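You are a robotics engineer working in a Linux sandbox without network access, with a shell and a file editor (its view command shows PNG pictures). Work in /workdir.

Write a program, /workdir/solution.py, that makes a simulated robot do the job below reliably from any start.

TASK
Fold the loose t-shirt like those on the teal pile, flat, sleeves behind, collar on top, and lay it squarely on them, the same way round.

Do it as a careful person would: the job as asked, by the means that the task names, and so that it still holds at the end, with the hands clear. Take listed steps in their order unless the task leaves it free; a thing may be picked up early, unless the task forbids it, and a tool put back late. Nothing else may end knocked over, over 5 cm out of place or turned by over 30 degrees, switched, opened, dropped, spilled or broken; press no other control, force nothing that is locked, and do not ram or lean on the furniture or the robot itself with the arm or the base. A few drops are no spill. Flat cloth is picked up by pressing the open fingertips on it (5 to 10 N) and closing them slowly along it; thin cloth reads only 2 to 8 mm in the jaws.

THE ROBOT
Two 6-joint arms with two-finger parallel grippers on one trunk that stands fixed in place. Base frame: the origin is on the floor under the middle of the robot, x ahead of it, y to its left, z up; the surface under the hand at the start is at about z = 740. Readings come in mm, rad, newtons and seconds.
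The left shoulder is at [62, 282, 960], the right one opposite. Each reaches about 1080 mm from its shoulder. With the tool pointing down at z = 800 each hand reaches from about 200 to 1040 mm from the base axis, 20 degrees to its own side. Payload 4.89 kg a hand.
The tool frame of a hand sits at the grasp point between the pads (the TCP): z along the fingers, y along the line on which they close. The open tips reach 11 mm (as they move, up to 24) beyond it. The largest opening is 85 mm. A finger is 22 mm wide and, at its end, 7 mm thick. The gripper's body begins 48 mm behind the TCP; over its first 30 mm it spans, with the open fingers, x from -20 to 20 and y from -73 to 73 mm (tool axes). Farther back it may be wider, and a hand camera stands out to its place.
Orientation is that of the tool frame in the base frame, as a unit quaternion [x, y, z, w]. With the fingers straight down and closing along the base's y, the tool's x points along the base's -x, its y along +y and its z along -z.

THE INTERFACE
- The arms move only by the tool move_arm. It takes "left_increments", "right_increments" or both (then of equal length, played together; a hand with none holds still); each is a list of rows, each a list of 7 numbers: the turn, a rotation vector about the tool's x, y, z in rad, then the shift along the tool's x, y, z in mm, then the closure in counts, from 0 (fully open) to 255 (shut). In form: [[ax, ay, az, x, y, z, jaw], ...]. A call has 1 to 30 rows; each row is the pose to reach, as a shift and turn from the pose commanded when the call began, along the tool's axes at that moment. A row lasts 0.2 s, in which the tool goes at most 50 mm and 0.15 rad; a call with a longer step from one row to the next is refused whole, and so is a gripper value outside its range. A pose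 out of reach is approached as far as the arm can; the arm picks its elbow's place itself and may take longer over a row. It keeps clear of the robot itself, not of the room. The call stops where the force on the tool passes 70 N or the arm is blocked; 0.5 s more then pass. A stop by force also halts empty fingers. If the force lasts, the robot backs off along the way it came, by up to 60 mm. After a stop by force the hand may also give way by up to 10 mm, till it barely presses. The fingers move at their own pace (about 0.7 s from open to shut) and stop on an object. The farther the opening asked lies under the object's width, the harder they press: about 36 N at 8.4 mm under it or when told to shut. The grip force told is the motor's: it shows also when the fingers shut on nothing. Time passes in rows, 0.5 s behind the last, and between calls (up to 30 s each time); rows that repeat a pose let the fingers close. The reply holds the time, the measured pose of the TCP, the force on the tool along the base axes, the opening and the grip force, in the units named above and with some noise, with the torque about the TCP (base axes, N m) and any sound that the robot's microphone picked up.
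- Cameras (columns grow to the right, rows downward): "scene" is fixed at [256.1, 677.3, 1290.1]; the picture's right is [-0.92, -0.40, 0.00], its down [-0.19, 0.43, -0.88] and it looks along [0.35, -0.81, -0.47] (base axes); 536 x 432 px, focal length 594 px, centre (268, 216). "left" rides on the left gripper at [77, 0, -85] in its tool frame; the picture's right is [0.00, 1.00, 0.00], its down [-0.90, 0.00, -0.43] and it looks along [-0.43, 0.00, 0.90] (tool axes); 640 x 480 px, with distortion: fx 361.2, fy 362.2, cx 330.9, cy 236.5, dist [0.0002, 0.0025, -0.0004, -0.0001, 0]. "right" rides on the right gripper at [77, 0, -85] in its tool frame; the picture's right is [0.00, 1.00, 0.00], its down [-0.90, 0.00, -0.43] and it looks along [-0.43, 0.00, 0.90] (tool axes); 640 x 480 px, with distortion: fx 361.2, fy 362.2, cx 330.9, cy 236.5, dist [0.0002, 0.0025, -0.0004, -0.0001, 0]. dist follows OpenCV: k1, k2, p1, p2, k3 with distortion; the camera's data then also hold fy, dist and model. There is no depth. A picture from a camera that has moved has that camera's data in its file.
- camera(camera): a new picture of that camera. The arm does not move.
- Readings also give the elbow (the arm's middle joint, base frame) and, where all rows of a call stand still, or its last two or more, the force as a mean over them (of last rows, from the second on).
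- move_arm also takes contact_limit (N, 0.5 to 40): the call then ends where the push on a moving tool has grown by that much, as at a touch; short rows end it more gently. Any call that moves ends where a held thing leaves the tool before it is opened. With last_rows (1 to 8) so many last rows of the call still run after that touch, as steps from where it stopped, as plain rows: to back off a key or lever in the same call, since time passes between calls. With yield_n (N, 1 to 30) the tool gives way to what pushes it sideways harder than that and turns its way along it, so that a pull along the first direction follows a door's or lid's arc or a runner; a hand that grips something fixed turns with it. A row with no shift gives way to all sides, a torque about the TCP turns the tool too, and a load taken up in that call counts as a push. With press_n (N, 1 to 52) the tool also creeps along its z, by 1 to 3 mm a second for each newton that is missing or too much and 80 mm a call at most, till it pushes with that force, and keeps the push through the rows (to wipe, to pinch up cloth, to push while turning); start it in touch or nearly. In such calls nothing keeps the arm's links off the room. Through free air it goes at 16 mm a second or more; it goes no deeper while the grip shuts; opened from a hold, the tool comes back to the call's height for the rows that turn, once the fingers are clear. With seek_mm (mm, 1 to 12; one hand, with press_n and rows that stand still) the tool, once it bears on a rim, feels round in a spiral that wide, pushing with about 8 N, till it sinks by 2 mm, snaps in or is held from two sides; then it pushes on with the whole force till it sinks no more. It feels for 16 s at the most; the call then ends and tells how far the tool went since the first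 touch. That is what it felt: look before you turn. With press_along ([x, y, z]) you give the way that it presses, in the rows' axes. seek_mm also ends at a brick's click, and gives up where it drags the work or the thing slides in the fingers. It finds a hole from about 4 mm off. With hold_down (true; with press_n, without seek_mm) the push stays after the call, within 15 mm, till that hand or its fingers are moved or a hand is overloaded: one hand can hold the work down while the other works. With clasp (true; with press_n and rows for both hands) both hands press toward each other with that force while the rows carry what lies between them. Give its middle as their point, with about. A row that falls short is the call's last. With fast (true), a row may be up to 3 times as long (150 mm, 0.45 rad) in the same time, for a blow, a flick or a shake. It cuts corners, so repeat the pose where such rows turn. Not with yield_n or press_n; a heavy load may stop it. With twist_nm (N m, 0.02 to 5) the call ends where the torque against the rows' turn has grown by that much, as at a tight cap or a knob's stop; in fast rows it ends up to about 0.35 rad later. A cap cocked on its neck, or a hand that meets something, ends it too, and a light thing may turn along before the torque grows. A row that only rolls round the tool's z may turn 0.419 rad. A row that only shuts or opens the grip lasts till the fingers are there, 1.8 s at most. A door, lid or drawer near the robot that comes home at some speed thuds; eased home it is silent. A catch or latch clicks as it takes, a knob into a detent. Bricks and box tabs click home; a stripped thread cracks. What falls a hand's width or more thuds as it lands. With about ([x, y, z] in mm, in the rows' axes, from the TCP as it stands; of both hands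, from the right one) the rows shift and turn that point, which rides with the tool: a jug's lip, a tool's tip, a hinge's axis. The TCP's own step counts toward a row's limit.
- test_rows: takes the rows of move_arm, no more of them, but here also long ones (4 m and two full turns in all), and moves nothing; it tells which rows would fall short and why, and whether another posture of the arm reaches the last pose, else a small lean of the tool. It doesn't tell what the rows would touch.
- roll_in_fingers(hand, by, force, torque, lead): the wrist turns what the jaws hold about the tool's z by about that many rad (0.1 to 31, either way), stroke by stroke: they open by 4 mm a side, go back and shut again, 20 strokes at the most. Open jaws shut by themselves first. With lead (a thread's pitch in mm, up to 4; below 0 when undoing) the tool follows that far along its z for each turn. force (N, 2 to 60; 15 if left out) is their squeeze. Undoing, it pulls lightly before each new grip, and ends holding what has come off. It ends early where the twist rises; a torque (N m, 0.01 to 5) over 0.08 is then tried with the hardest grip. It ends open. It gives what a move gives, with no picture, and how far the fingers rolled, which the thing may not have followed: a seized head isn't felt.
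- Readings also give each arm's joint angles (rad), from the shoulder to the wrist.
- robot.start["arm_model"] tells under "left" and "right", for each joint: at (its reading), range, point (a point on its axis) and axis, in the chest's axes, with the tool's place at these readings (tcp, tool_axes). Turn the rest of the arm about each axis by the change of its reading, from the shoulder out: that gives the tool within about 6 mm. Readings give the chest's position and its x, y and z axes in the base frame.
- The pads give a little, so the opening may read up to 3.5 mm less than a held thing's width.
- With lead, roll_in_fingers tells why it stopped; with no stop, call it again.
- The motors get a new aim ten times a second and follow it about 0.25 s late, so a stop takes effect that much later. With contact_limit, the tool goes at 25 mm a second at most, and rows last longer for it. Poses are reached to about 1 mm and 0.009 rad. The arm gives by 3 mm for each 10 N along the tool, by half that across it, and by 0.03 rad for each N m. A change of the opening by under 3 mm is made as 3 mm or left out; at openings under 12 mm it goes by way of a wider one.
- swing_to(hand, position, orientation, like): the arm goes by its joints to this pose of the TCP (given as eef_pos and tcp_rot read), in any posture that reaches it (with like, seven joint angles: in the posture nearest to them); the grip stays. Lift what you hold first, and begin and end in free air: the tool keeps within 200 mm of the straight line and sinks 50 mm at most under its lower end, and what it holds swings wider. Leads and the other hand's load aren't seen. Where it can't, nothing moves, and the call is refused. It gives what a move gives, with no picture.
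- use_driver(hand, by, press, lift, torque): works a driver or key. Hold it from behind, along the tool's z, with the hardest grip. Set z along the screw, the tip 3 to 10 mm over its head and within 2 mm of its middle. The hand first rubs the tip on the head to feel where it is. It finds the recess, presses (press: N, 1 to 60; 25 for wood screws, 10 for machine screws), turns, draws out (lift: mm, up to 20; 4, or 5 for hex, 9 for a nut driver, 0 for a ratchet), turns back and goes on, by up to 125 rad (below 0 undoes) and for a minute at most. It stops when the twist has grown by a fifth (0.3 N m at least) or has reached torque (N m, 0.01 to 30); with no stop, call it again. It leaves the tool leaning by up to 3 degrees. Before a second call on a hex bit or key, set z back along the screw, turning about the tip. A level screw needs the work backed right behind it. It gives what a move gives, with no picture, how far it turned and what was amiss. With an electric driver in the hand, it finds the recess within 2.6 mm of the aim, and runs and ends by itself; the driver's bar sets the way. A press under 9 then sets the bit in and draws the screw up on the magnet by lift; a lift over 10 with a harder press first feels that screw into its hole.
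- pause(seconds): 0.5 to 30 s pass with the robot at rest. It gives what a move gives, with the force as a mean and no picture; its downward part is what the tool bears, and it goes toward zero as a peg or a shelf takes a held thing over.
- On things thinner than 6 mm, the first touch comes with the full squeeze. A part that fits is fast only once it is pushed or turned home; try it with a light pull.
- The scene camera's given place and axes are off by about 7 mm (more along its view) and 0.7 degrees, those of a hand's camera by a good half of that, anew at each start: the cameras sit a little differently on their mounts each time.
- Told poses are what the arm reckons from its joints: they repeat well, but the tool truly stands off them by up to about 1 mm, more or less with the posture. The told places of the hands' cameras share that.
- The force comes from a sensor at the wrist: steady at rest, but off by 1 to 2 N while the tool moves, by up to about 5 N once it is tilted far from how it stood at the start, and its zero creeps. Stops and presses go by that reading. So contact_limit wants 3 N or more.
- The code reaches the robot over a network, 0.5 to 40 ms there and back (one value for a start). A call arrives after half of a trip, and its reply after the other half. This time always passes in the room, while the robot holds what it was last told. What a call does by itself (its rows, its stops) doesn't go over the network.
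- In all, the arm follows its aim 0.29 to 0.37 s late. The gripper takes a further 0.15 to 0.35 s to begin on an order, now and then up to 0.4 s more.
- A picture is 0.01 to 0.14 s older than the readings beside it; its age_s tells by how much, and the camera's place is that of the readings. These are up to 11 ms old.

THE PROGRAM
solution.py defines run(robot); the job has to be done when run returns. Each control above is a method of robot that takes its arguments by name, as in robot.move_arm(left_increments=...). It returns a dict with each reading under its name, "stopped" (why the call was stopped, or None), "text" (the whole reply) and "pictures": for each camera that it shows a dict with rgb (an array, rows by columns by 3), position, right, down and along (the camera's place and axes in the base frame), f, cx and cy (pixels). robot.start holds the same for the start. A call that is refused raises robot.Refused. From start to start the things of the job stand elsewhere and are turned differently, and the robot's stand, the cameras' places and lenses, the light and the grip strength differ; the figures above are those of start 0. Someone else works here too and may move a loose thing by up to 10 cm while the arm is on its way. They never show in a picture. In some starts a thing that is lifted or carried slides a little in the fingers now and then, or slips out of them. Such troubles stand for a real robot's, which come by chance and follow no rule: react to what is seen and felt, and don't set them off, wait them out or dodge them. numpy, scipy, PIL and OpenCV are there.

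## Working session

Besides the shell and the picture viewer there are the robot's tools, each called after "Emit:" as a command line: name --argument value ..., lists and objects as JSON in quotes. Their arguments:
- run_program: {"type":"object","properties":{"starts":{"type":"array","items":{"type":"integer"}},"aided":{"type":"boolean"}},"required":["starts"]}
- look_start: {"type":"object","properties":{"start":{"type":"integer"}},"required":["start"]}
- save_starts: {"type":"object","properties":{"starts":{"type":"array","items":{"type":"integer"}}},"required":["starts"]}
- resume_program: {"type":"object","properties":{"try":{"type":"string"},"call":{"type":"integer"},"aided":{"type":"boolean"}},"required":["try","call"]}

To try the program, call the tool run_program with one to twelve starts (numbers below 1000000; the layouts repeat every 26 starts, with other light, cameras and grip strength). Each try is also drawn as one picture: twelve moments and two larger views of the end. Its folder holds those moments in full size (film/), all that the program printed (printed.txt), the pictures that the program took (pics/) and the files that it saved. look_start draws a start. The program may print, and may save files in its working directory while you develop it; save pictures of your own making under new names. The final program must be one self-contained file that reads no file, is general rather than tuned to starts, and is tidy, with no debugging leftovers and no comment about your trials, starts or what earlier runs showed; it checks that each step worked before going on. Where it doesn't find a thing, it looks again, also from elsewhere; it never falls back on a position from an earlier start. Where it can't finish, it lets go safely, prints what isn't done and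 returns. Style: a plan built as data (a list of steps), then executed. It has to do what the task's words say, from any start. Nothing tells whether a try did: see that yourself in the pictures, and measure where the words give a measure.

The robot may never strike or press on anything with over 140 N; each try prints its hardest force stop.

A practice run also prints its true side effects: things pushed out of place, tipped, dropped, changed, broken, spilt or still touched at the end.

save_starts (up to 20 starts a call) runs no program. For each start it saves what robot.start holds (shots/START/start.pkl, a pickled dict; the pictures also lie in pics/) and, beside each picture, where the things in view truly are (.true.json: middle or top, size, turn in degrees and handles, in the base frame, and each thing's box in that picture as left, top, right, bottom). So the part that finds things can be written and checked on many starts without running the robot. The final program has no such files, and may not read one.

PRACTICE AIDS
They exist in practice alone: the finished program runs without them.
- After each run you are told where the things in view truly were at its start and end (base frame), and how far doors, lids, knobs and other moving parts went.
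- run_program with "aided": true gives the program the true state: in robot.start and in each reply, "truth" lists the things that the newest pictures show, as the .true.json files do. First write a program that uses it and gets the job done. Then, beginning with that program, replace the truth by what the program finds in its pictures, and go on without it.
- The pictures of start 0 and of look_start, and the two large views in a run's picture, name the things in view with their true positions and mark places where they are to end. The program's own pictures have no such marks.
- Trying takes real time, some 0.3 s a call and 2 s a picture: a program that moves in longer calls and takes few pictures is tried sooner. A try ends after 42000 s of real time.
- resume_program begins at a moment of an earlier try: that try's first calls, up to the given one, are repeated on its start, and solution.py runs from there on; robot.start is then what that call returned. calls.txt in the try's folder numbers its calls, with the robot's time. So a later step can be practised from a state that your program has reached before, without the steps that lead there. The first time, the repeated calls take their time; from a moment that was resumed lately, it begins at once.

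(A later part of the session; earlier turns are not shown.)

View /workdir/dev/t.png

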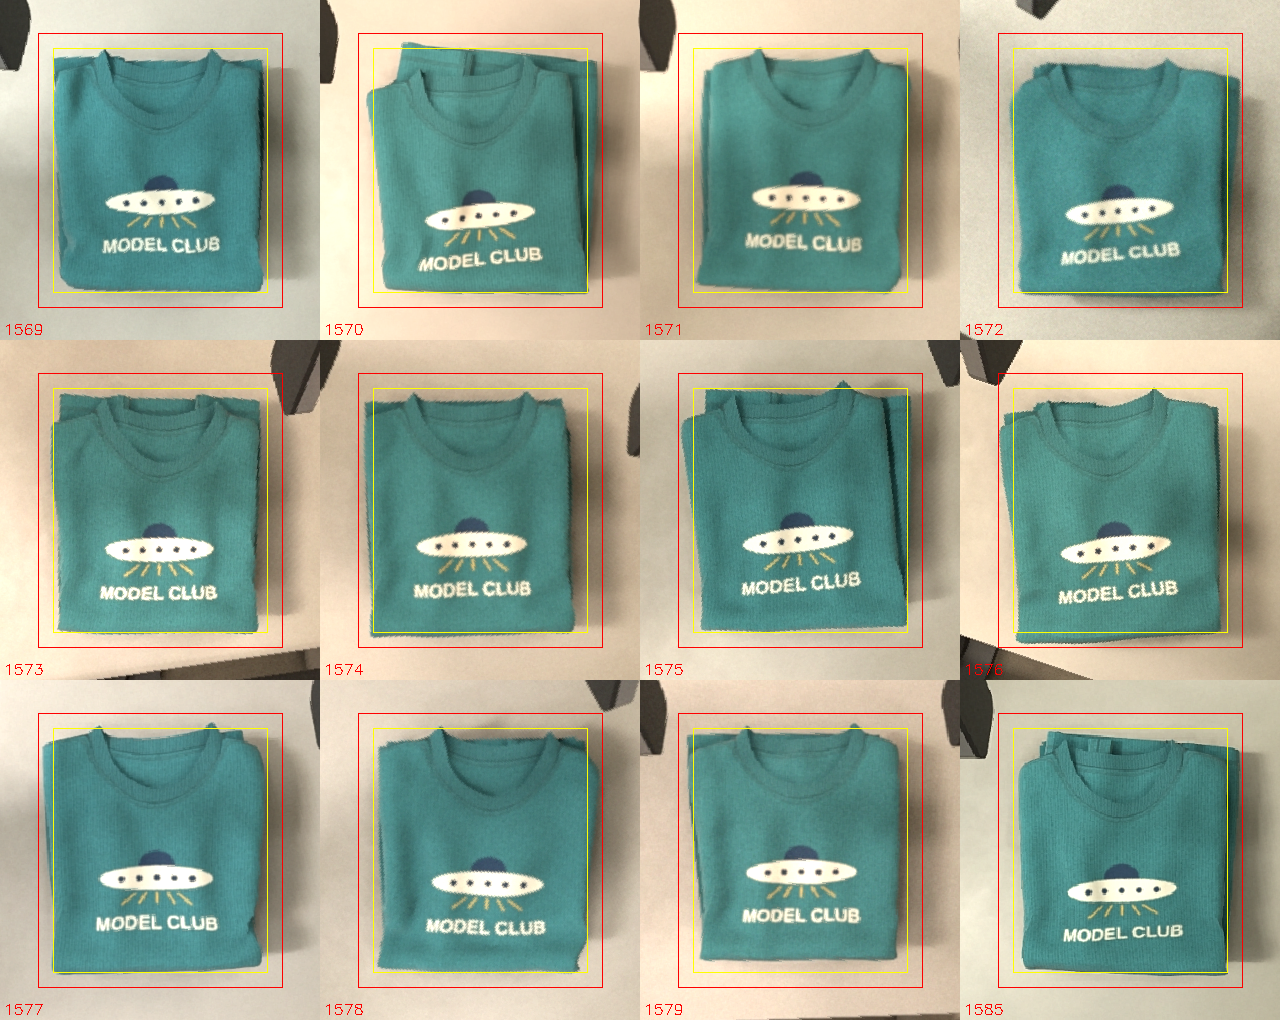

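View /workdir/runs/033_start1570/film.png

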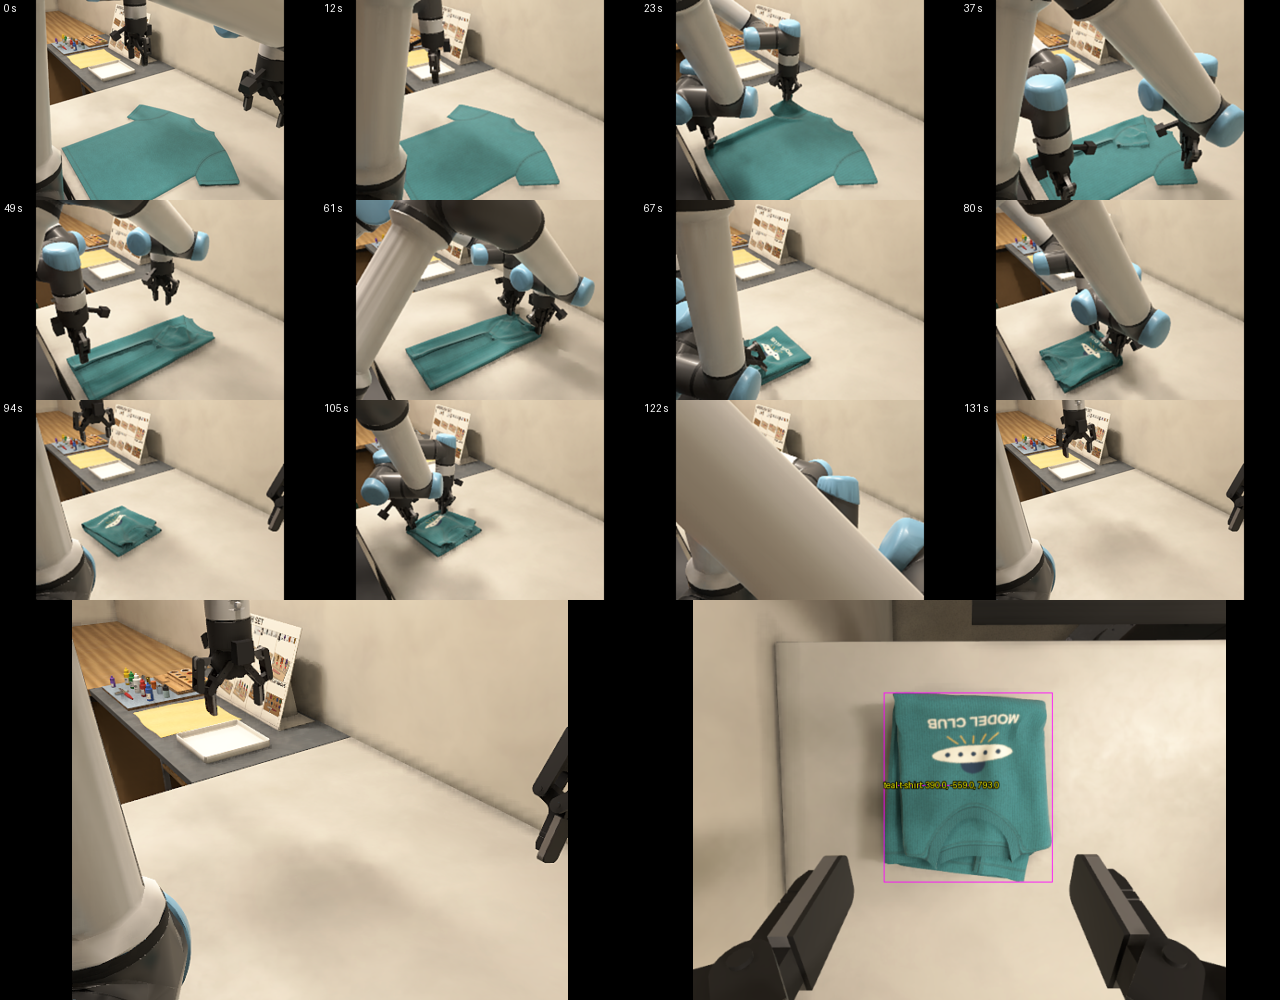

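View /workdir/runs/033_start1578/film.png

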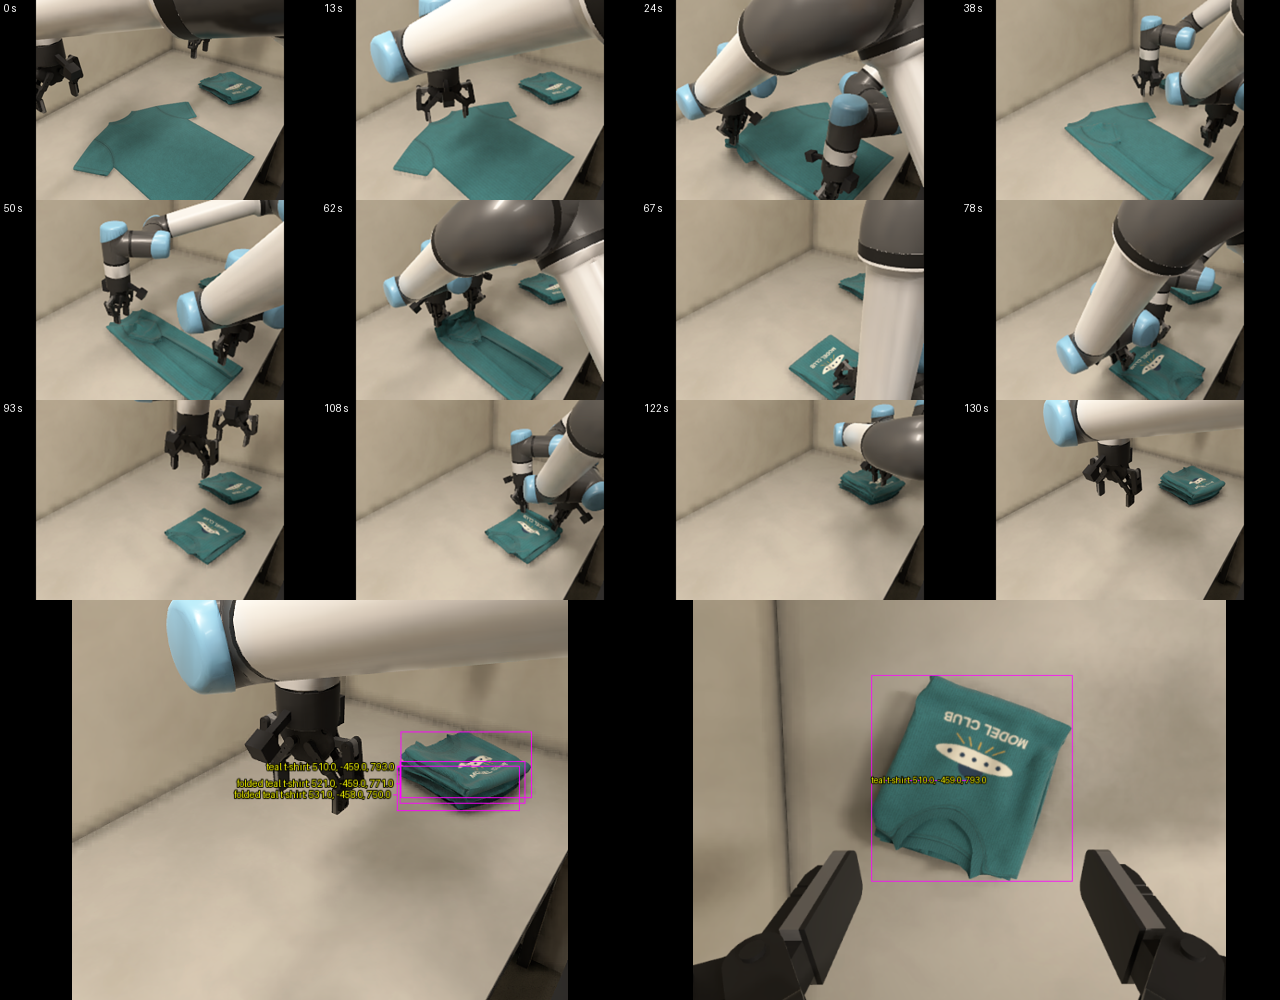

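```bash
cd /workdir && cp solution.py dev/sol_033.py && sed -n 330,660p solution.py; ls runs/033_start1570 runs/033_start1570/film
```

```text
ROW_SHIFT, ROW_TURN = 48.0, 0.147
WRIST_MIDDLE = {"left": -60, "right": 60}      # heading round which a wrist has room to turn


def downward(yaw, lean=(0, 0, 0)):
    """Fingers down and closing across the heading, then leant by a rotation vector."""
    return (Rotation.from_rotvec(np.radians(lean))
            * Rotation.from_rotvec(np.radians(yaw) * UP) * DOWN)


def heading(hand, turn):
    middle = WRIST_MIDDLE[hand]
    return middle + wrap(bearing(turn.apply([0, 1, 0])) - 90 - middle)


def tips_at(place, turn, opening):
    """The pose that puts the middle between the fingertips at this place."""
    return Pose(place - turn.apply([0, 0, tip_reach(opening)]), turn, opening)


def raised(pose, by):
    return pose._replace(place=pose.place + by * UP)


def between(start, end, share):
    turn = start.turn * Rotation.from_rotvec(share * (start.turn.inv() * end.turn).as_rotvec())
    return Pose(start.place + share * (end.place - start.place), turn,
                start.opening + share * (end.opening - start.opening))


class Arms:
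    """Both arms, moved through poses given in the base frame."""

    def __init__(self, robot):
        self.robot, self.reading, self.aim = robot, robot.start, {}
        for hand in SIDE:
            self.aim[hand] = Pose(self.place(hand), Rotation.from_quat(
                self.reading[hand + "_tcp_rot"]), min(self.opening(hand), OPEN))

    def place(self, hand):
        return np.array(self.reading[hand + "_eef_pos"], float)

    def opening(self, hand):
        return self.reading[hand + "_gripper_width"]

    def push(self, hand):
        return self.reading[hand + "_contact_force"][2]

    def _rows(self, paths):
        arguments = {}
        for hand, path in paths.items():
            back, last, rows = self.aim[hand].turn.inv(), np.zeros(3), []
            for pose in path:
                turn = (back * pose.turn).as_rotvec()
                other_way = turn * (1 - 2 * np.pi / max(np.linalg.norm(turn), 1e-6))
                last = min(turn, other_way, key=lambda t: np.linalg.norm(t - last))
                shift = back.apply(pose.place - self.aim[hand].place)
                rows.append(np.r_[last, shift, 255 * (1 - pose.opening / OPEN)].tolist())
            arguments[hand + "_increments"] = rows
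        return arguments

    def can_follow(self, paths):
        """Whether the arms can go through these poses; nothing moves."""
        try:
            return "short" not in self.robot.test_rows(**self._rows(paths))["text"]
        except self.robot.Refused:
            return False

    def follow(self, paths, press=None):
        """Run the rows; tell whether the hands got to their ends."""
        options = {"press_n": press} if press else {}
        for first in range(0, len(next(iter(paths.values()))), 30):
            part = {hand: path[first:first + 30] for hand, path in paths.items()}
            self.reading = self.robot.move_arm(**self._rows(part), **options)
            arrived = not self.reading["stopped"]
            for hand, path in part.items():
                place, turn = self.place(hand), Rotation.from_quat(self.reading[hand + "_tcp_rot"])
                miss = (place - path[-1].place)[:2 if press else 3]
                if np.linalg.norm(miss) < 7 and (turn.inv() * path[-1].turn).magnitude() < 0.04:
                    turn = path[-1].turn
                else:
                    arrived = False
                give = 0.3 * max(self.push(hand), 0) if press else 0
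                self.aim[hand] = Pose(place - give * UP, turn, path[-1].opening)
            if not arrived:
                return False
        return True

    def glide(self, goals, step=ROW_SHIFT):
        """Straight through each hand's list of poses, the hands in step."""
        paths = {hand: [self.aim[hand]] for hand in goals}
        for poses in zip(*goals.values()):
            legs = [(paths[hand][-1], pose) for hand, pose in zip(goals, poses)]
            count = int(np.ceil(max(max(np.linalg.norm(b.place - a.place) / step,
                                        (a.turn.inv() * b.turn).magnitude() / ROW_TURN, 0.5)
                                    for a, b in legs)))
            for hand, (a, b) in zip(goals, legs):
                paths[hand] += [between(a, b, i / count) for i in range(1, count + 1)]
        return self.follow({hand: path[1:] for hand, path in paths.items()})

    def way_to(self, hand, goal):
        """Poses that lead to the goal, turning the way that the wrist has room for."""
        start = self.aim[hand]
        yaw = (heading(hand, start.turn) + heading(hand, goal.turn)) / 2
        middle = (start.place + goal.place) / 2
        return [Pose(middle, downward(yaw), goal.opening), goal]

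    def travel(self, goals):
        return self.glide({hand: self.way_to(hand, goal) for hand, goal in goals.items()})

    def let_go(self, hands, rise=90):
        self.glide({hand: [self.aim[hand]._replace(opening=45)] for hand in hands})
        self.glide({hand: [raised(self.aim[hand], 25), raised(self.aim[hand], rise)._replace(
            opening=OPEN)] for hand in hands}, step=25)


# ---------------------------------------------------------------- the job

# A pinch across an edge: the edge's point and outward direction, the jaws' opening, how far
# inside the edge the outer finger lands, and the hand's heading; all in the cloth's frame.
# The hand may tilt toward its camera and dip toward the edge.
Pinch = namedtuple("Pinch", "edge outward opening inset yaw tilt dip", defaults=(0, 0))
# The open hand's stroke over a flap that it has let go, with its first and its last height.
Stroke = namedtuple("Stroke", "opening length first last")
Pile = namedtuple("Pile", "frame length width height polygon")

# The opening and the inset for each kind of pinch.
CUFF_JAWS, HEM_JAWS, SHOULDER_JAWS, CREASE_JAWS = (26, 6), (28, 7), (40, 7), (38, 0)
# How far short of its mirror image a flap is laid down, for the cloth that bends and gathers.
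CUFF_SLACK, HEM_SLACK, COLLAR_SLACK = 13, 11, -32
# How the hand leaves each flap; the right side's lie on those of the left.
CUFF_STROKE = {1: Stroke(46, 70, 20, 18), -1: Stroke(46, 70, 25, 32)}
HEM_STROKE = {1: Stroke(40, 55, 20, 15), -1: Stroke(40, 55, 24, 15)}
SHOULDER_STROKE = Stroke(50, 75, 28, 22)
# The height of a fold's arc as a share of its span; a low one keeps the sleeves from dropping.
SIDE_ARCH, HALF_ARCH = 0.36, 0.2
CUFF_AT = 0.67                       # share of the cuff's length from its lower end to the pinch
SHOULDER_AT, SHOULDER_DIP = 80, 6    # a shoulder pinch's distance from the middle, and its dip
LEAN = 30                            # of a hand at a fold's end
AJAR = 36                            # the opening with which the jaws leave the crease
SPREAD = 72                          # of each hand from the crease's middle
FACING = {"left": 1, "right": -1}    # which end of the crease each hand holds, at first
CHANGED = {"left": -1, "right": 1}   # and after the quarter turn
SPRING = 29                          # from the shut fingers to the crease that they let go
# The held line's way onto the pile: how far it is from its end, and how high above the top.
LAY = np.array([(240, 250), (232, 235), (220, 220), (198, 207), (175, 194), (152, 180), (130, 164),
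                (107, 145), (85, 125), (63, 102), (42, 78), (26, 58), (12, 40), (4, 28), (0, 20)])
# Stances of two hands that hold one line: their lean along the heading, and how far the left
# and the right one tilt away from each other. The best come first.
UPRIGHT = (0, 10, 10)
FAR_STANCES = ((10, 15, 10), (22, 15, 10), (25, 22, 10), (32, 15, 10), (42, 15, 10), (30, 34, 10),
               (53, 15, 10), (45, 34, 10), (65, 18, 10), (60, 40, 10), (70, 48, 10))
NEAR_STANCES = [(lean, tilt, 10) for tilt in (10, 22) for lean in range(0, -36, -6)]
# Near the trunk the arms crowd each other, so a stance with some lean to spare is preferred.
NEAR_CHOICES = [(stance, 6) for stance in NEAR_STANCES] + [
    (stance, 0) for stance in sorted(NEAR_STANCES) + [(-18, 32, 4), (-30, 32, 4), (-42, 10, 10)]]
EMPTY, HOLDS, HOLDS_ALL = 0.7, 1.4, 4.6     # the jaws' reading: no cloth, some, all the layers
ASTRAY = 45                          # a fold that is off by more than this has failed
ASKEW = 22                           # and so has a shirt laid this far off the pile
TRIES = 4


def eased(start, end, count):
    """Steps from start to end that begin and finish slowly."""
    return [start + (end - start) * (1 - np.cos(np.pi * i / count)) / 2
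            for i in range(1, count + 1)]


def held_point(pinch):
    """Where the shut fingers stand: the inner one stays, the outer one gathers the cloth."""
    return np.array(pinch.edge) - unit(pinch.outward) * (pinch.inset + pinch.opening - 2)


def pinch_pose(frame, pinch, thickness):
    """The pose of the open hand just above the cloth."""
    yaw = frame.yaw + pinch.yaw
    lean = pinch.dip * unit(frame.yaw + pinch.outward + 90) - pinch.tilt * unit(yaw + 90)
    middle = held_point(pinch) + unit(pinch.outward) * (pinch.opening / 2 - 2)
    return tips_at(frame(*middle, thickness + 2), downward(yaw, np.append(lean, 0)), pinch.opening)


def fold_arc(frame, pinch, goal, toward, lean, arch, rows, stroke, twist=0, pull=0):
    """The arc that turns a pinched flap over, and the open hand's stroke that lays its end flat.

    A pull first draws the cloth the other way.
    """
    ahead = frame.direction(toward)
    axis = np.cross(UP, ahead) * lean
    start = frame(*held_point(pinch)) - pull * ahead
    end = frame(*goal) - pull * ahead
    arc = [tips_at(start + pull * (1 - i / 3) * ahead + 4 * i * UP,
                   downward(frame.yaw + pinch.yaw), 0) for i in (1, 2, 3) if pull]
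    low = 12 if pull else 2
    for k in np.arange(1, rows + 1) / rows:
        place = start + (end - start) * (1 - np.cos(np.pi * k)) / 2
        rise = arch * np.linalg.norm(end - start) * np.sin(np.pi * k)
        arc.append(tips_at(place + (rise + low + (stroke.first - low) * k) * UP,
                           downward(frame.yaw + pinch.yaw + twist * k, axis * k), 0))
    upright = downward(frame.yaw + pinch.yaw + twist)
    return arc, [tips_at(end + on * ahead + up * UP, upright, stroke.opening) for on, up in (
        (12, stroke.first), (stroke.length, stroke.last), (stroke.length, stroke.last + 80))]


def line_paths(holders, rows, opening=0):
    """Both hands' poses for rows of the held line's middle, height, heading and stance."""
    paths = {hand: [] for hand in holders}
    for x, y, height, yaw, lean, *tilts in rows:
        at = Frame((x, y), yaw)
        for hand, tilt in zip(SIDE, tilts):
            side = holders[hand]
            turn = (Rotation.from_rotvec(np.radians(lean) * at.direction((0, 1)))
                    * downward(yaw - 90 * side, at.direction((-side * tilt, 0))))
            paths[hand].append(tips_at(at(0, side * SPREAD, height), turn, opening))
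    return paths


def turn_rows(start, yaw, stride):
    """Draw the packet along the table while it turns round its middle to a new heading."""
    yaws = np.interp(np.linspace(0, 1, 21), (0.11, 0.87), (start.yaw, yaw))
    track = start.base((-110, 0)) + (stride * np.cumsum(unit(yaws), 1) + 110 * unit(yaws)).T
    heights = np.append(np.full(len(yaws) - 1, 24), 18)
    return [np.r_[xy, height, a, UPRIGHT] for xy, height, a in zip(track, heights, yaws)]


def stack_rows(start, end, level, far, near):
    """The rows that lift the packet till it hangs, that swing it round and that lay it down."""
    lifted = np.r_[start.base((-60, 0)), level + LAY[0, 1], start.yaw, UPRIGHT]
    lay = [np.r_[end.base((-back, 0)), level + height, end.yaw,
                 near + np.subtract(far, near) * min(back / 200, 1)] for back, height in LAY]
    count = int(max(np.linalg.norm((lay[0] - lifted)[:2]) / 24, abs(end.yaw - start.yaw) / 5))
    return (eased(np.r_[start.origin, 25, start.yaw, UPRIGHT], lifted, 11),
            eased(lifted, lay[0], count) + lay[:1] * 2, lay[1:])


def way_out(row):
    """The rows by which the hands leave a line that they have laid down at this row."""
    dip = AJAR / 2 * abs(np.sin(np.radians(row[4])))
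    return [row + np.r_[ahead * unit(row[3]), up, np.zeros(4)]
            for ahead, up in ((14, dip), (20, 20 + dip), (10, 50))]


class Job:
    def __init__(self, robot):
        self.robot, self.arms = robot, Arms(robot)
        self.mounts = {hand: np.zeros(6) for hand in SIDE}
        self.frame = self.half = self.seen = self.patch = self.pile = self.trail = None

    # ---- looking

    def views(self, hands=SIDE):
        return [View(hand, self.robot.camera(camera=hand)["pictures"][hand], self.arms.reading,
                     self.mounts) for hand in hands]

    def look_from(self, poses):
        self.arms.travel(poses)
        return self.views(poses)

    def look_at_shirt(self, frame, height):
        """Both hands look down on the shirt from the two sides of a frame."""
        for lift, spread in ((330, 140), (400, 170)):
            views = self.look_from({hand: Pose(frame(0, side * spread, lift), downward(
                frame.yaw - 90 * side), OPEN) for hand, side in SIDE.items()})
            try:
                self.patch = Patch(views, frame, height, leave_out=self.pile.polygon)
            except NotSeen:
                continue
            self.seen = self.patch.polygon
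            return views
        raise NotSeen("the shirt is not in sight")

    def look_at_length(self, unchanged):
        """See the shirt at its full length again, and keep its frame on hem and collar."""
        before = centroid(self.seen)
        middle = Frame(self.frame.base((self.half[NECK, 0] / 2, 0)), self.frame.yaw)
        rim = np.vstack([view.edge(2) for view in self.look_at_shirt(middle, 5)])
        rim = rim[polygon_distance(rim, self.seen) < 15]
        shift = centroid(self.seen) - before if unchanged else 0
        guess = Frame(self.frame.origin + shift, self.frame.yaw)
        self.frame = refit(rim, outline(self.half), guess)

    def look_at_packet(self, place, yaw):
        """See the folded shirt; its frame then lies in its middle and points to the crease."""
        self.look_at_shirt(Frame(place, 0), 14)
        self.frame, length, width = self.patch.squared(yaw)
        if max(abs(length - self.pile.length), abs(width - self.pile.width)) > ASTRAY:
            raise Unfinished("the folded shirt has not the size of those on the pile")

    def find_shirt(self):
        """Find the flat shirt, and with it how the hand cameras sit on their mounts."""
        start = self.robot.start
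        views = [View(hand, start["pictures"][hand], start, self.mounts) for hand in SIDE]
        for x, y, z in ((520, 0, 1150), (640, 100, 1180), (440, -100, 1180)):
            views += self.look_from({hand: Pose(np.array([x, y + 240.0 * side, z]), downward(
                -90 * side), OPEN) for hand, side in SIDE.items()})
            frame, score = locate_shirt(views)
            if score < 0.85:
                continue
            views += self.look_from({hand: Pose(frame(230, 160 * side, 230), downward(
                frame.yaw - 30 * side), OPEN) for hand, side in SIDE.items()})
            self.frame, self.half, error = fit_shirt(views, frame, self.mounts)
            if error < 2.5:
                self.seen = self.frame.base(outline(self.half))
                return
            views = []
        raise NotSeen("no flat t-shirt was found")

    def look_at_pile(self, place, back=0, height=360):
        return self.look_from({"right": Pose(np.append(place + [30 - back, 0], TABLE + height),
                                             downward(0, (0, 22 - back / 7, 0)), OPEN)})

    def pile_is_there(self, views):
        """Whether the pile's near corners still are where they were."""
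        pile = self.pile
        return all(mismatch(views, pile.polygon, pile.frame(-pile.length / 2, v), pile.height - 17,
                            slack=14) < 0.2 for v in (-pile.width / 2, pile.width / 2))

    def find_pile(self):
        """Find the pile's middle, size and height, and where its collars point."""
        spots = [np.array(xy, float) for xy in ((480, -430), (620, -430), (380, -330))]
        for spot in ([self.pile.frame.origin] if self.pile else []) + spots:
            first = self.look_at_pile(spot)
            if self.pile and self.pile_is_there(first):
                return
            try:
                frame = Patch(first, Frame(spot, 0), 30, leave_out=self.seen).squared(0)[0]
                views = self.look_at_pile(frame.origin, 70) + self.look_at_pile(frame.origin, -70)
                height = top_height(views, frame) + 7
                patch = Patch(views, frame, height - 17, 200, self.seen)
                # The chest print lies on the half away from the collar.
                frame, length, width = patch.squared(bearing(frame.origin - patch.print_place()))
            except NotSeen:
runs/033_start1570:
calls.txt
film
film.png
pics
printed.txt
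solution.py

runs/033_start1570/film:
00_0s.png
01_12s.png
02_23s.png
03_37s.png
04_49s.png
05_61s.png
06_67s.png
07_80s.png
08_94s.png
09_105s.png
10_122s.png
11_131s.png
```

Emit:
run_program --starts '[1612,1613,1614,1615,1616,1617,1618,1619,1620,1632,1634,1636]'

```text
start 1612: the program ran to its end; ended at 133 s after 92 calls; force stops 0; side effects: none; picture: runs/034_start1612/film.png
truly, at the start (base frame, mm): teal t-shirt middle [540.0, 103.0, 742.0], its own corners (two of the hem, then the upper outer ends) [[310.0, -115.0, 742.0], [256.0, 246.0, 742.0], [625.0, 393.0, 743.0], [706.0, -150.0, 743.0]], the middle of its top edge [761.0, 136.0, 742.0], 100% lying open; folded teal t-shirt middle [463.0, -438.0, 771.0], turned -67.0 degrees; folded teal t-shirt middle [470.0, -429.0, 750.0], turned -69.0 degrees
truly, at the end (base frame, mm): teal t-shirt middle [455.0, -441.0, 793.0], its own corners (two of the hem, then the upper outer ends) [[548.0, -359.0, 796.0], [582.0, -430.0, 797.0], [462.0, -381.0, 802.0], [512.0, -458.0, 788.0]], the middle of its top edge [562.0, -395.0, 791.0], 28% lying open; folded teal t-shirt middle [463.0, -438.0, 771.0], turned -67.0 degrees; folded teal t-shirt middle [470.0, -429.0, 750.0], turned -69.0 degrees

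start 1613: the program ran to its end; ended at 126 s after 93 calls; force stops 0; side effects: none; picture: runs/034_start1613/film.png
truly, at the start (base frame, mm): teal t-shirt middle [591.0, 79.0, 742.0], its own corners (two of the hem, then the upper outer ends) [[312.0, -73.0, 742.0], [354.0, 289.0, 743.0], [748.0, 337.0, 743.0], [686.0, -208.0, 743.0]], the middle of its top edge [813.0, 54.0, 742.0], 100% lying open; folded teal t-shirt middle [416.0, -367.0, 771.0], turned -98.0 degrees; folded teal t-shirt middle [426.0, -371.0, 750.0], turned -100.0 degrees
truly, at the end (base frame, mm): teal t-shirt middle [411.0, -364.0, 792.0], its own corners (two of the hem, then the upper outer ends) [[536.0, -343.0, 789.0], [529.0, -433.0, 797.0], [454.0, -315.0, 799.0], [449.0, -412.0, 794.0]], the middle of its top edge [519.0, -386.0, 787.0], 28% lying open; folded teal t-shirt middle [416.0, -367.0, 771.0], turned -98.0 degrees; folded teal t-shirt middle [426.0, -371.0, 750.0], turned -100.0 degrees

start 1614: the program ran to its end; ended at 147 s after 126 calls; force stops 0; side effects: none; picture: runs/034_start1614/film.png
truly, at the start (base frame, mm): teal t-shirt middle [659.0, 122.0, 742.0], its own corners (two of the hem, then the upper outer ends) [[383.0, -35.0, 742.0], [418.0, 328.0, 742.0], [812.0, 383.0, 743.0], [759.0, -163.0, 743.0]], the middle of its top edge [882.0, 101.0, 742.0], 100% lying open; folded teal t-shirt middle [592.0, -379.0, 771.0], turned -103.0 degrees; folded teal t-shirt middle [601.0, -381.0, 750.0], turned -105.0 degrees
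truly, at the end (base frame, mm): teal t-shirt middle [581.0, -375.0, 792.0], its own corners (two of the hem, then the upper outer ends) [[713.0, -371.0, 798.0], [698.0, -435.0, 796.0], [616.0, -326.0, 796.0], [621.0, -425.0, 791.0]], the middle of its top edge [687.0, -400.0, 792.0], 28% lying open; folded teal t-shirt middle [592.0, -379.0, 771.0], turned -103.0 degrees; folded teal t-shirt middle [601.0, -381.0, 750.0], turned -105.0 degrees

start 1615: the program ran to its end; ended at 129 s after 103 calls; force stops 0; side effects: none; picture: runs/034_start1615/film.png
truly, at the start (base frame, mm): teal t-shirt middle [497.0, -31.0, 742.0], its own corners (two of the hem, then the upper outer ends) [[224.0, -192.0, 742.0], [252.0, 172.0, 742.0], [645.0, 233.0, 743.0], [602.0, -314.0, 743.0]], the middle of its top edge [720.0, -48.0, 742.0], 100% lying open; folded teal t-shirt middle [499.0, -508.0, 771.0], turned -112.0 degrees; folded teal t-shirt middle [509.0, -505.0, 750.0], turned -114.0 degrees
truly, at the end (base frame, mm): teal t-shirt middle [496.0, -506.0, 792.0], its own corners (two of the hem, then the upper outer ends) [[635.0, -521.0, 783.0], [598.0, -581.0, 795.0], [534.0, -449.0, 797.0], [529.0, -556.0, 788.0]], the middle of its top edge [597.0, -540.0, 793.0], 30% lying open; folded teal t-shirt middle [499.0, -508.0, 771.0], turned -112.0 degrees; folded teal t-shirt middle [509.0, -505.0, 750.0], turned -114.0 degrees

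start 1616: the program ran to its end; ended at 140 s after 122 calls; force stops 0; side effects: none; picture: runs/034_start1616/film.png
truly, at the start (base frame, mm): teal t-shirt middle [490.0, 95.0, 742.0], its own corners (two of the hem, then the upper outer ends) [[239.0, -99.0, 742.0], [222.0, 265.0, 742.0], [604.0, 376.0, 743.0], [630.0, -173.0, 743.0]], the middle of its top edge [714.0, 106.0, 742.0], 100% lying open; folded teal t-shirt middle [380.0, -396.0, 771.0], turned -83.0 degrees; folded teal t-shirt middle [392.0, -386.0, 750.0], turned -86.0 degrees
truly, at the end (base frame, mm): teal t-shirt middle [362.0, -400.0, 793.0], its own corners (two of the hem, then the upper outer ends) [[477.0, -367.0, 791.0], [490.0, -439.0, 794.0], [382.0, -338.0, 799.0], [395.0, -439.0, 794.0]], the middle of its top edge [473.0, -383.0, 789.0], 28% lying open; folded teal t-shirt middle [380.0, -396.0, 771.0], turned -83.0 degrees; folded teal t-shirt middle [392.0, -386.0, 750.0], turned -86.0 degrees

start 1617: the program ran to its end; ended at 130 s after 94 calls; force stops 0; side effects: none; picture: runs/034_start1617/film.png
truly, at the start (base frame, mm): teal t-shirt middle [547.0, -29.0, 742.0], its own corners (two of the hem, then the upper outer ends) [[271.0, -186.0, 742.0], [306.0, 177.0, 742.0], [699.0, 233.0, 743.0], [648.0, -314.0, 743.0]], the middle of its top edge [770.0, -50.0, 742.0], 100% lying open; folded teal t-shirt middle [431.0, -448.0, 771.0], turned -78.0 degrees; folded teal t-shirt middle [442.0, -436.0, 750.0], turned -80.0 degrees
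truly, at the end (base frame, mm): teal t-shirt middle [415.0, -454.0, 793.0], its own corners (two of the hem, then the upper outer ends) [[516.0, -374.0, 793.0], [532.0, -468.0, 791.0], [433.0, -396.0, 800.0], [471.0, -489.0, 791.0]], the middle of its top edge [528.0, -442.0, 789.0], 26% lying open; folded teal t-shirt middle [430.0, -449.0, 771.0], turned -77.0 degrees; folded teal t-shirt middle [440.0, -436.0, 750.0], turned -80.0 degrees

start 1618: the program ran to its end; ended at 133 s after 96 calls; force stops 0; side effects: none; picture: runs/034_start1618/film.png
truly, at the start (base frame, mm): teal t-shirt middle [531.0, 20.0, 742.0], its own corners (two of the hem, then the upper outer ends) [[277.0, -170.0, 742.0], [266.0, 194.0, 742.0], [649.0, 299.0, 743.0], [666.0, -250.0, 743.0]], the middle of its top edge [755.0, 27.0, 742.0], 100% lying open; folded teal t-shirt middle [510.0, -477.0, 771.0], turned -73.0 degrees; folded teal t-shirt middle [520.0, -464.0, 750.0], turned -75.0 degrees; square tray middle [721.0, 705.0, 751.0], turned -90.0 degrees
truly, at the end (base frame, mm): teal t-shirt middle [498.0, -482.0, 792.0], its own corners (two of the hem, then the upper outer ends) [[601.0, -384.0, 788.0], [623.0, -511.0, 791.0], [509.0, -418.0, 795.0], [546.0, -508.0, 787.0]], the middle of its top edge [609.0, -443.0, 789.0], 29% lying open; folded teal t-shirt middle [510.0, -477.0, 771.0], turned -73.0 degrees; folded teal t-shirt middle [520.0, -464.0, 750.0], turned -75.0 degrees

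start 1619: the program ran to its end; ended at 129 s after 95 calls; force stops 0; side effects: none; picture: runs/034_start1619/film.png
truly, at the start (base frame, mm): teal t-shirt middle [613.0, -5.0, 742.0], its own corners (two of the hem, then the upper outer ends) [[355.0, -189.0, 742.0], [352.0, 176.0, 743.0], [738.0, 270.0, 743.0], [742.0, -278.0, 743.0]], the middle of its top edge [837.0, -3.0, 742.0], 100% lying open; folded teal t-shirt middle [439.0, -443.0, 771.0], turned -106.0 degrees; folded teal t-shirt middle [449.0, -444.0, 750.0], turned -109.0 degrees
truly, at the end (base frame, mm): teal t-shirt middle [433.0, -445.0, 793.0], its own corners (two of the hem, then the upper outer ends) [[557.0, -438.0, 793.0], [542.0, -528.0, 792.0], [476.0, -404.0, 803.0], [461.0, -499.0, 790.0]], the middle of its top edge [538.0, -479.0, 789.0], 28% lying open; folded teal t-shirt middle [439.0, -443.0, 771.0], turned -106.0 degrees; folded teal t-shirt middle [449.0, -444.0, 750.0], turned -109.0 degrees

start 1620: the program ran to its end; ended at 140 s after 120 calls; force stops 0; side effects: none; picture: runs/034_start1620/film.png
truly, at the start (base frame, mm): teal t-shirt middle [643.0, 125.0, 742.0], its own corners (two of the hem, then the upper outer ends) [[404.0, -84.0, 742.0], [365.0, 279.0, 743.0], [740.0, 411.0, 743.0], [798.0, -134.0, 743.0]], the middle of its top edge [866.0, 149.0, 742.0], 100% lying open; folded teal t-shirt middle [507.0, -329.0, 771.0], turned -94.0 degrees; folded teal t-shirt middle [516.0, -330.0, 750.0], turned -97.0 degrees
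truly, at the end (base frame, mm): teal t-shirt middle [494.0, -325.0, 793.0], its own corners (two of the hem, then the upper outer ends) [[629.0, -301.0, 795.0], [621.0, -350.0, 796.0], [519.0, -268.0, 795.0], [528.0, -371.0, 794.0]], the middle of its top edge [597.0, -339.0, 794.0], 28% lying open; folded teal t-shirt middle [507.0, -329.0, 771.0], turned -94.0 degrees; folded teal t-shirt middle [516.0, -330.0, 750.0], turned -97.0 degrees

start 1632: the program ran to its end; ended at 135 s after 98 calls; force stops 0; side effects: none; picture: runs/034_start1632/film.png
truly, at the start (base frame, mm): teal t-shirt middle [491.0, 147.0, 742.0], its own corners (two of the hem, then the upper outer ends) [[230.0, -34.0, 742.0], [233.0, 331.0, 743.0], [620.0, 420.0, 743.0], [616.0, -128.0, 743.0]], the middle of its top edge [715.0, 145.0, 742.0], 100% lying open; folded teal t-shirt middle [480.0, -384.0, 771.0], turned -75.0 degrees; folded teal t-shirt middle [490.0, -371.0, 750.0], turned -78.0 degrees
truly, at the end (base frame, mm): teal t-shirt middle [475.0, -383.0, 792.0], its own corners (two of the hem, then the upper outer ends) [[586.0, -324.0, 796.0], [594.0, -393.0, 796.0], [490.0, -317.0, 797.0], [528.0, -408.0, 789.0]], the middle of its top edge [588.0, -345.0, 792.0], 28% lying open; folded teal t-shirt middle [480.0, -384.0, 771.0], turned -75.0 degrees; folded teal t-shirt middle [490.0, -371.0, 750.0], turned -78.0 degrees

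start 1634: the program ran to its end; ended at 127 s after 92 calls; force stops 0; side effects: none; picture: runs/034_start1634/film.png
truly, at the start (base frame, mm): teal t-shirt middle [569.0, 25.0, 742.0], its own corners (two of the hem, then the upper outer ends) [[324.0, -177.0, 742.0], [296.0, 187.0, 742.0], [674.0, 308.0, 743.0], [717.0, -239.0, 743.0]], the middle of its top edge [792.0, 42.0, 742.0], 100% lying open; folded teal t-shirt middle [431.0, -419.0, 771.0], turned -64.0 degrees; folded teal t-shirt middle [439.0, -410.0, 750.0], turned -67.0 degrees
truly, at the end (base frame, mm): teal t-shirt middle [421.0, -426.0, 793.0], its own corners (two of the hem, then the upper outer ends) [[497.0, -348.0, 795.0], [540.0, -394.0, 796.0], [436.0, -364.0, 800.0], [462.0, -445.0, 794.0]], the middle of its top edge [532.0, -384.0, 795.0], 27% lying open; folded teal t-shirt middle [431.0, -419.0, 771.0], turned -64.0 degrees; folded teal t-shirt middle [439.0, -410.0, 750.0], turned -67.0 degrees

start 1636: the program ran to its end; ended at 129 s after 96 calls; force stops 0; side effects: none; picture: runs/034_start1636/film.png
truly, at the start (base frame, mm): teal t-shirt middle [488.0, 24.0, 742.0], its own corners (two of the hem, then the upper outer ends) [[213.0, -134.0, 742.0], [246.0, 229.0, 742.0], [639.0, 286.0, 743.0], [590.0, -260.0, 743.0]], the middle of its top edge [711.0, 4.0, 742.0], 100% lying open; folded teal t-shirt middle [437.0, -489.0, 771.0], turned -100.0 degrees; folded teal t-shirt middle [447.0, -493.0, 750.0], turned -102.0 degrees
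truly, at the end (base frame, mm): teal t-shirt middle [432.0, -491.0, 792.0], its own corners (two of the hem, then the upper outer ends) [[575.0, -470.0, 785.0], [542.0, -537.0, 795.0], [471.0, -450.0, 803.0], [455.0, -532.0, 789.0]], the middle of its top edge [538.0, -497.0, 792.0], 29% lying open; folded teal t-shirt middle [447.0, -493.0, 750.0], turned -102.0 degrees
```

```bash
cd /workdir && cat > dev/ends_034.txt <<'E'
1612 455 -441 562 -395 463 -438 -67
1613 411 -364 519 -386 416 -367 -98
1614 581 -375 687 -400 592 -379 -103
1615 496 -506 597 -540 499 -508 -112
1616 362 -400 473 -383 380 -396 -83
1617 415 -454 528 -442 430 -449 -77
1618 498 -482 609 -443 510 -477 -73
1619 433 -445 538 -479 439 -443 -106
1620 494 -325 597 -339 507 -329 -94
1632 475 -383 588 -345 480 -384 -75
1634 421 -426 532 -384 431 -419 -64
1636 432 -491 538 -497 437 -489 -100
E
python3 dev/measure.py 034; for d in runs/034_*; do echo "== $d: $(cat $d/printed.txt)"; done; cmp solution.py runs/034_start1612/solution.py && echo same
```

```text
1612 u -119  118 v -102  107  rect 237 x 208 turn  0.3 fill 0.93  true mid [-9.  0.] neck [108.   1.]
1613 u -127  113 v -110  103  rect 239 x 213 turn  0.5 fill 0.93  true mid [-5.  2.] neck [105.  -4.]
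1614 u -117  125 v -101  115  rect 239 x 216 turn  1.9 fill 0.92  true mid [-12.   1.] neck [97.  1.]
1615 u -122  125 v -113  112  rect 247 x 225 turn  0.0 fill 0.92  true mid [-4.  1.] neck [103.   7.]
1616 u -126  113 v -112  108  rect 239 x 220 turn  0.0 fill 0.93  true mid [-18.  -2.] neck [94.  2.]
1617 u -129  109 v -113  104  rect 236 x 216 turn -0.8 fill 0.91  true mid [-16.  -1.] neck [ 97. -15.]
1618 u -123  117 v -119  112  rect 235 x 232 turn -2.1 fill 0.90  true mid [-13.  -1.] neck [105.   4.]
1619 u -115  117 v -113   97  rect 231 x 210 turn -0.5 fill 0.95  true mid [-5. -4.] neck [105.  -7.]
1620 u -117  130 v -108  105  rect 244 x 213 turn  1.6 fill 0.92  true mid [-13.   3.] neck [90. -4.]
1632 u -121  127 v -112  114  rect 248 x 226 turn  0.0 fill 0.88  true mid [-5.  2.] neck [114.  10.]
1634 u -122  110 v -107  103  rect 231 x 210 turn -0.5 fill 0.93  true mid [-12.  -2.] neck [106. -13.]
1636 u -112  133 v -108  110  rect 242 x 219 turn -1.1 fill 0.91  true mid [-5. -3.] neck [101.  10.]
== runs/034_start1612: 
== runs/034_start1613: 
== runs/034_start1614: 
== runs/034_start1615: 
== runs/034_start1616: 
== runs/034_start1617: 
== runs/034_start1618: 
== runs/034_start1619: 
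== runs/034_start1620: 
== runs/034_start1632: 
== runs/034_start1634: 
== runs/034_start1636: 
same
```

View /workdir/dev/t.png

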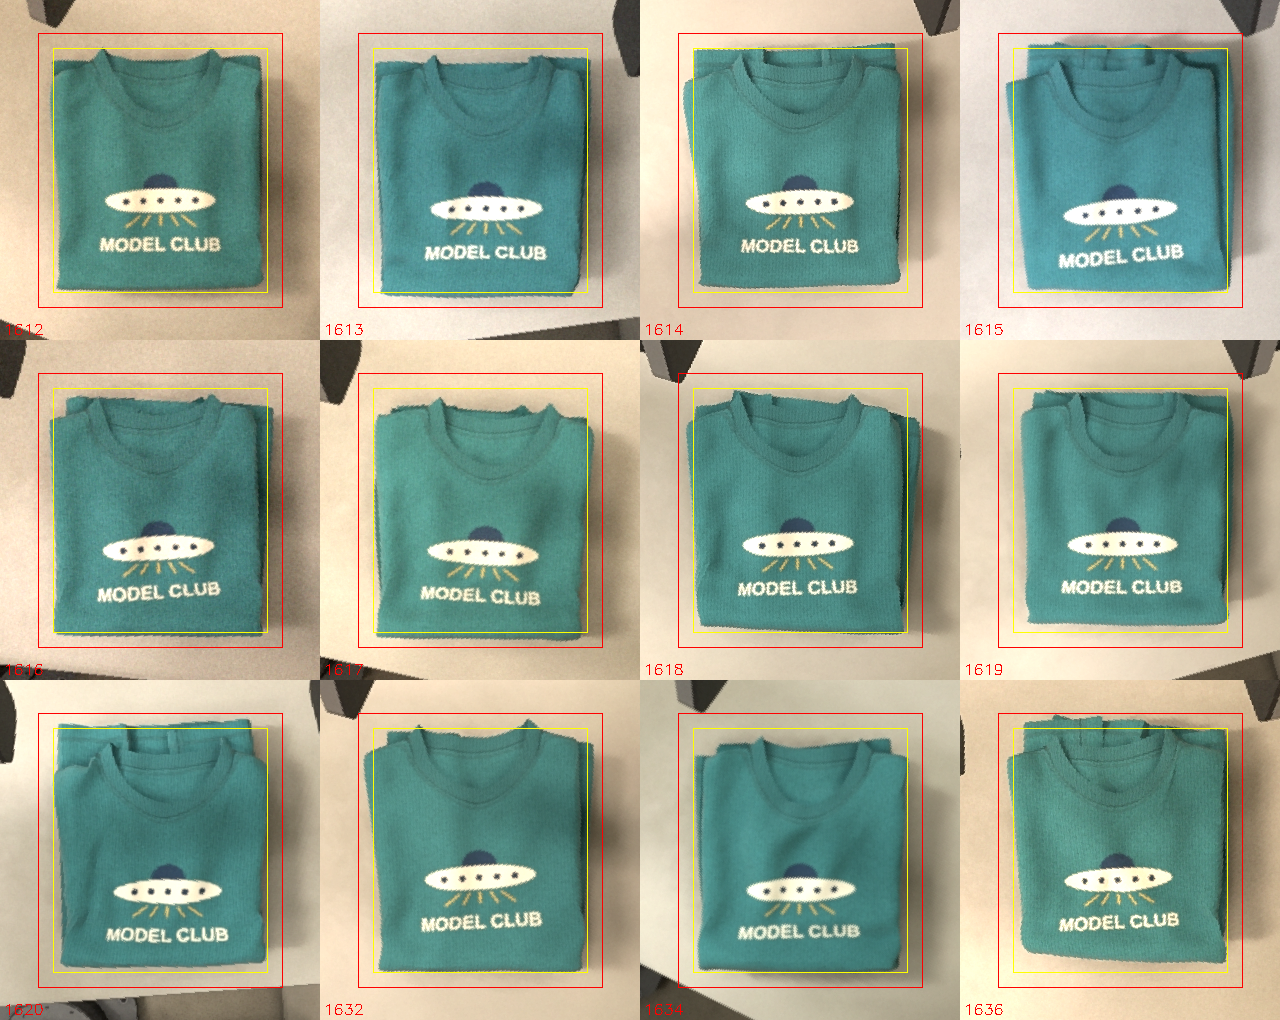

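```bash
cd /workdir && for s in 1614 1616 1620; do echo "== $s"; cut -c1-110 runs/034_start$s/calls.txt | head -130 | awk 'NR%1==0' | head -5; wc -l runs/034_start$s/calls.txt; done
```

```text
== 1614
1 3.2 s move_arm
2 3.2 s camera
3 3.2 s camera
4 5.8 s move_arm
5 5.8 s camera
126 runs/034_start1614/calls.txt
== 1616
1 3.1 s move_arm
2 3.1 s camera
3 3.1 s camera
4 5.5 s move_arm
5 5.5 s camera
122 runs/034_start1616/calls.txt
== 1620
1 3.1 s move_arm
2 3.1 s camera
3 3.2 s camera
4 5.5 s move_arm
5 5.5 s camera
120 runs/034_start1620/calls.txt
```

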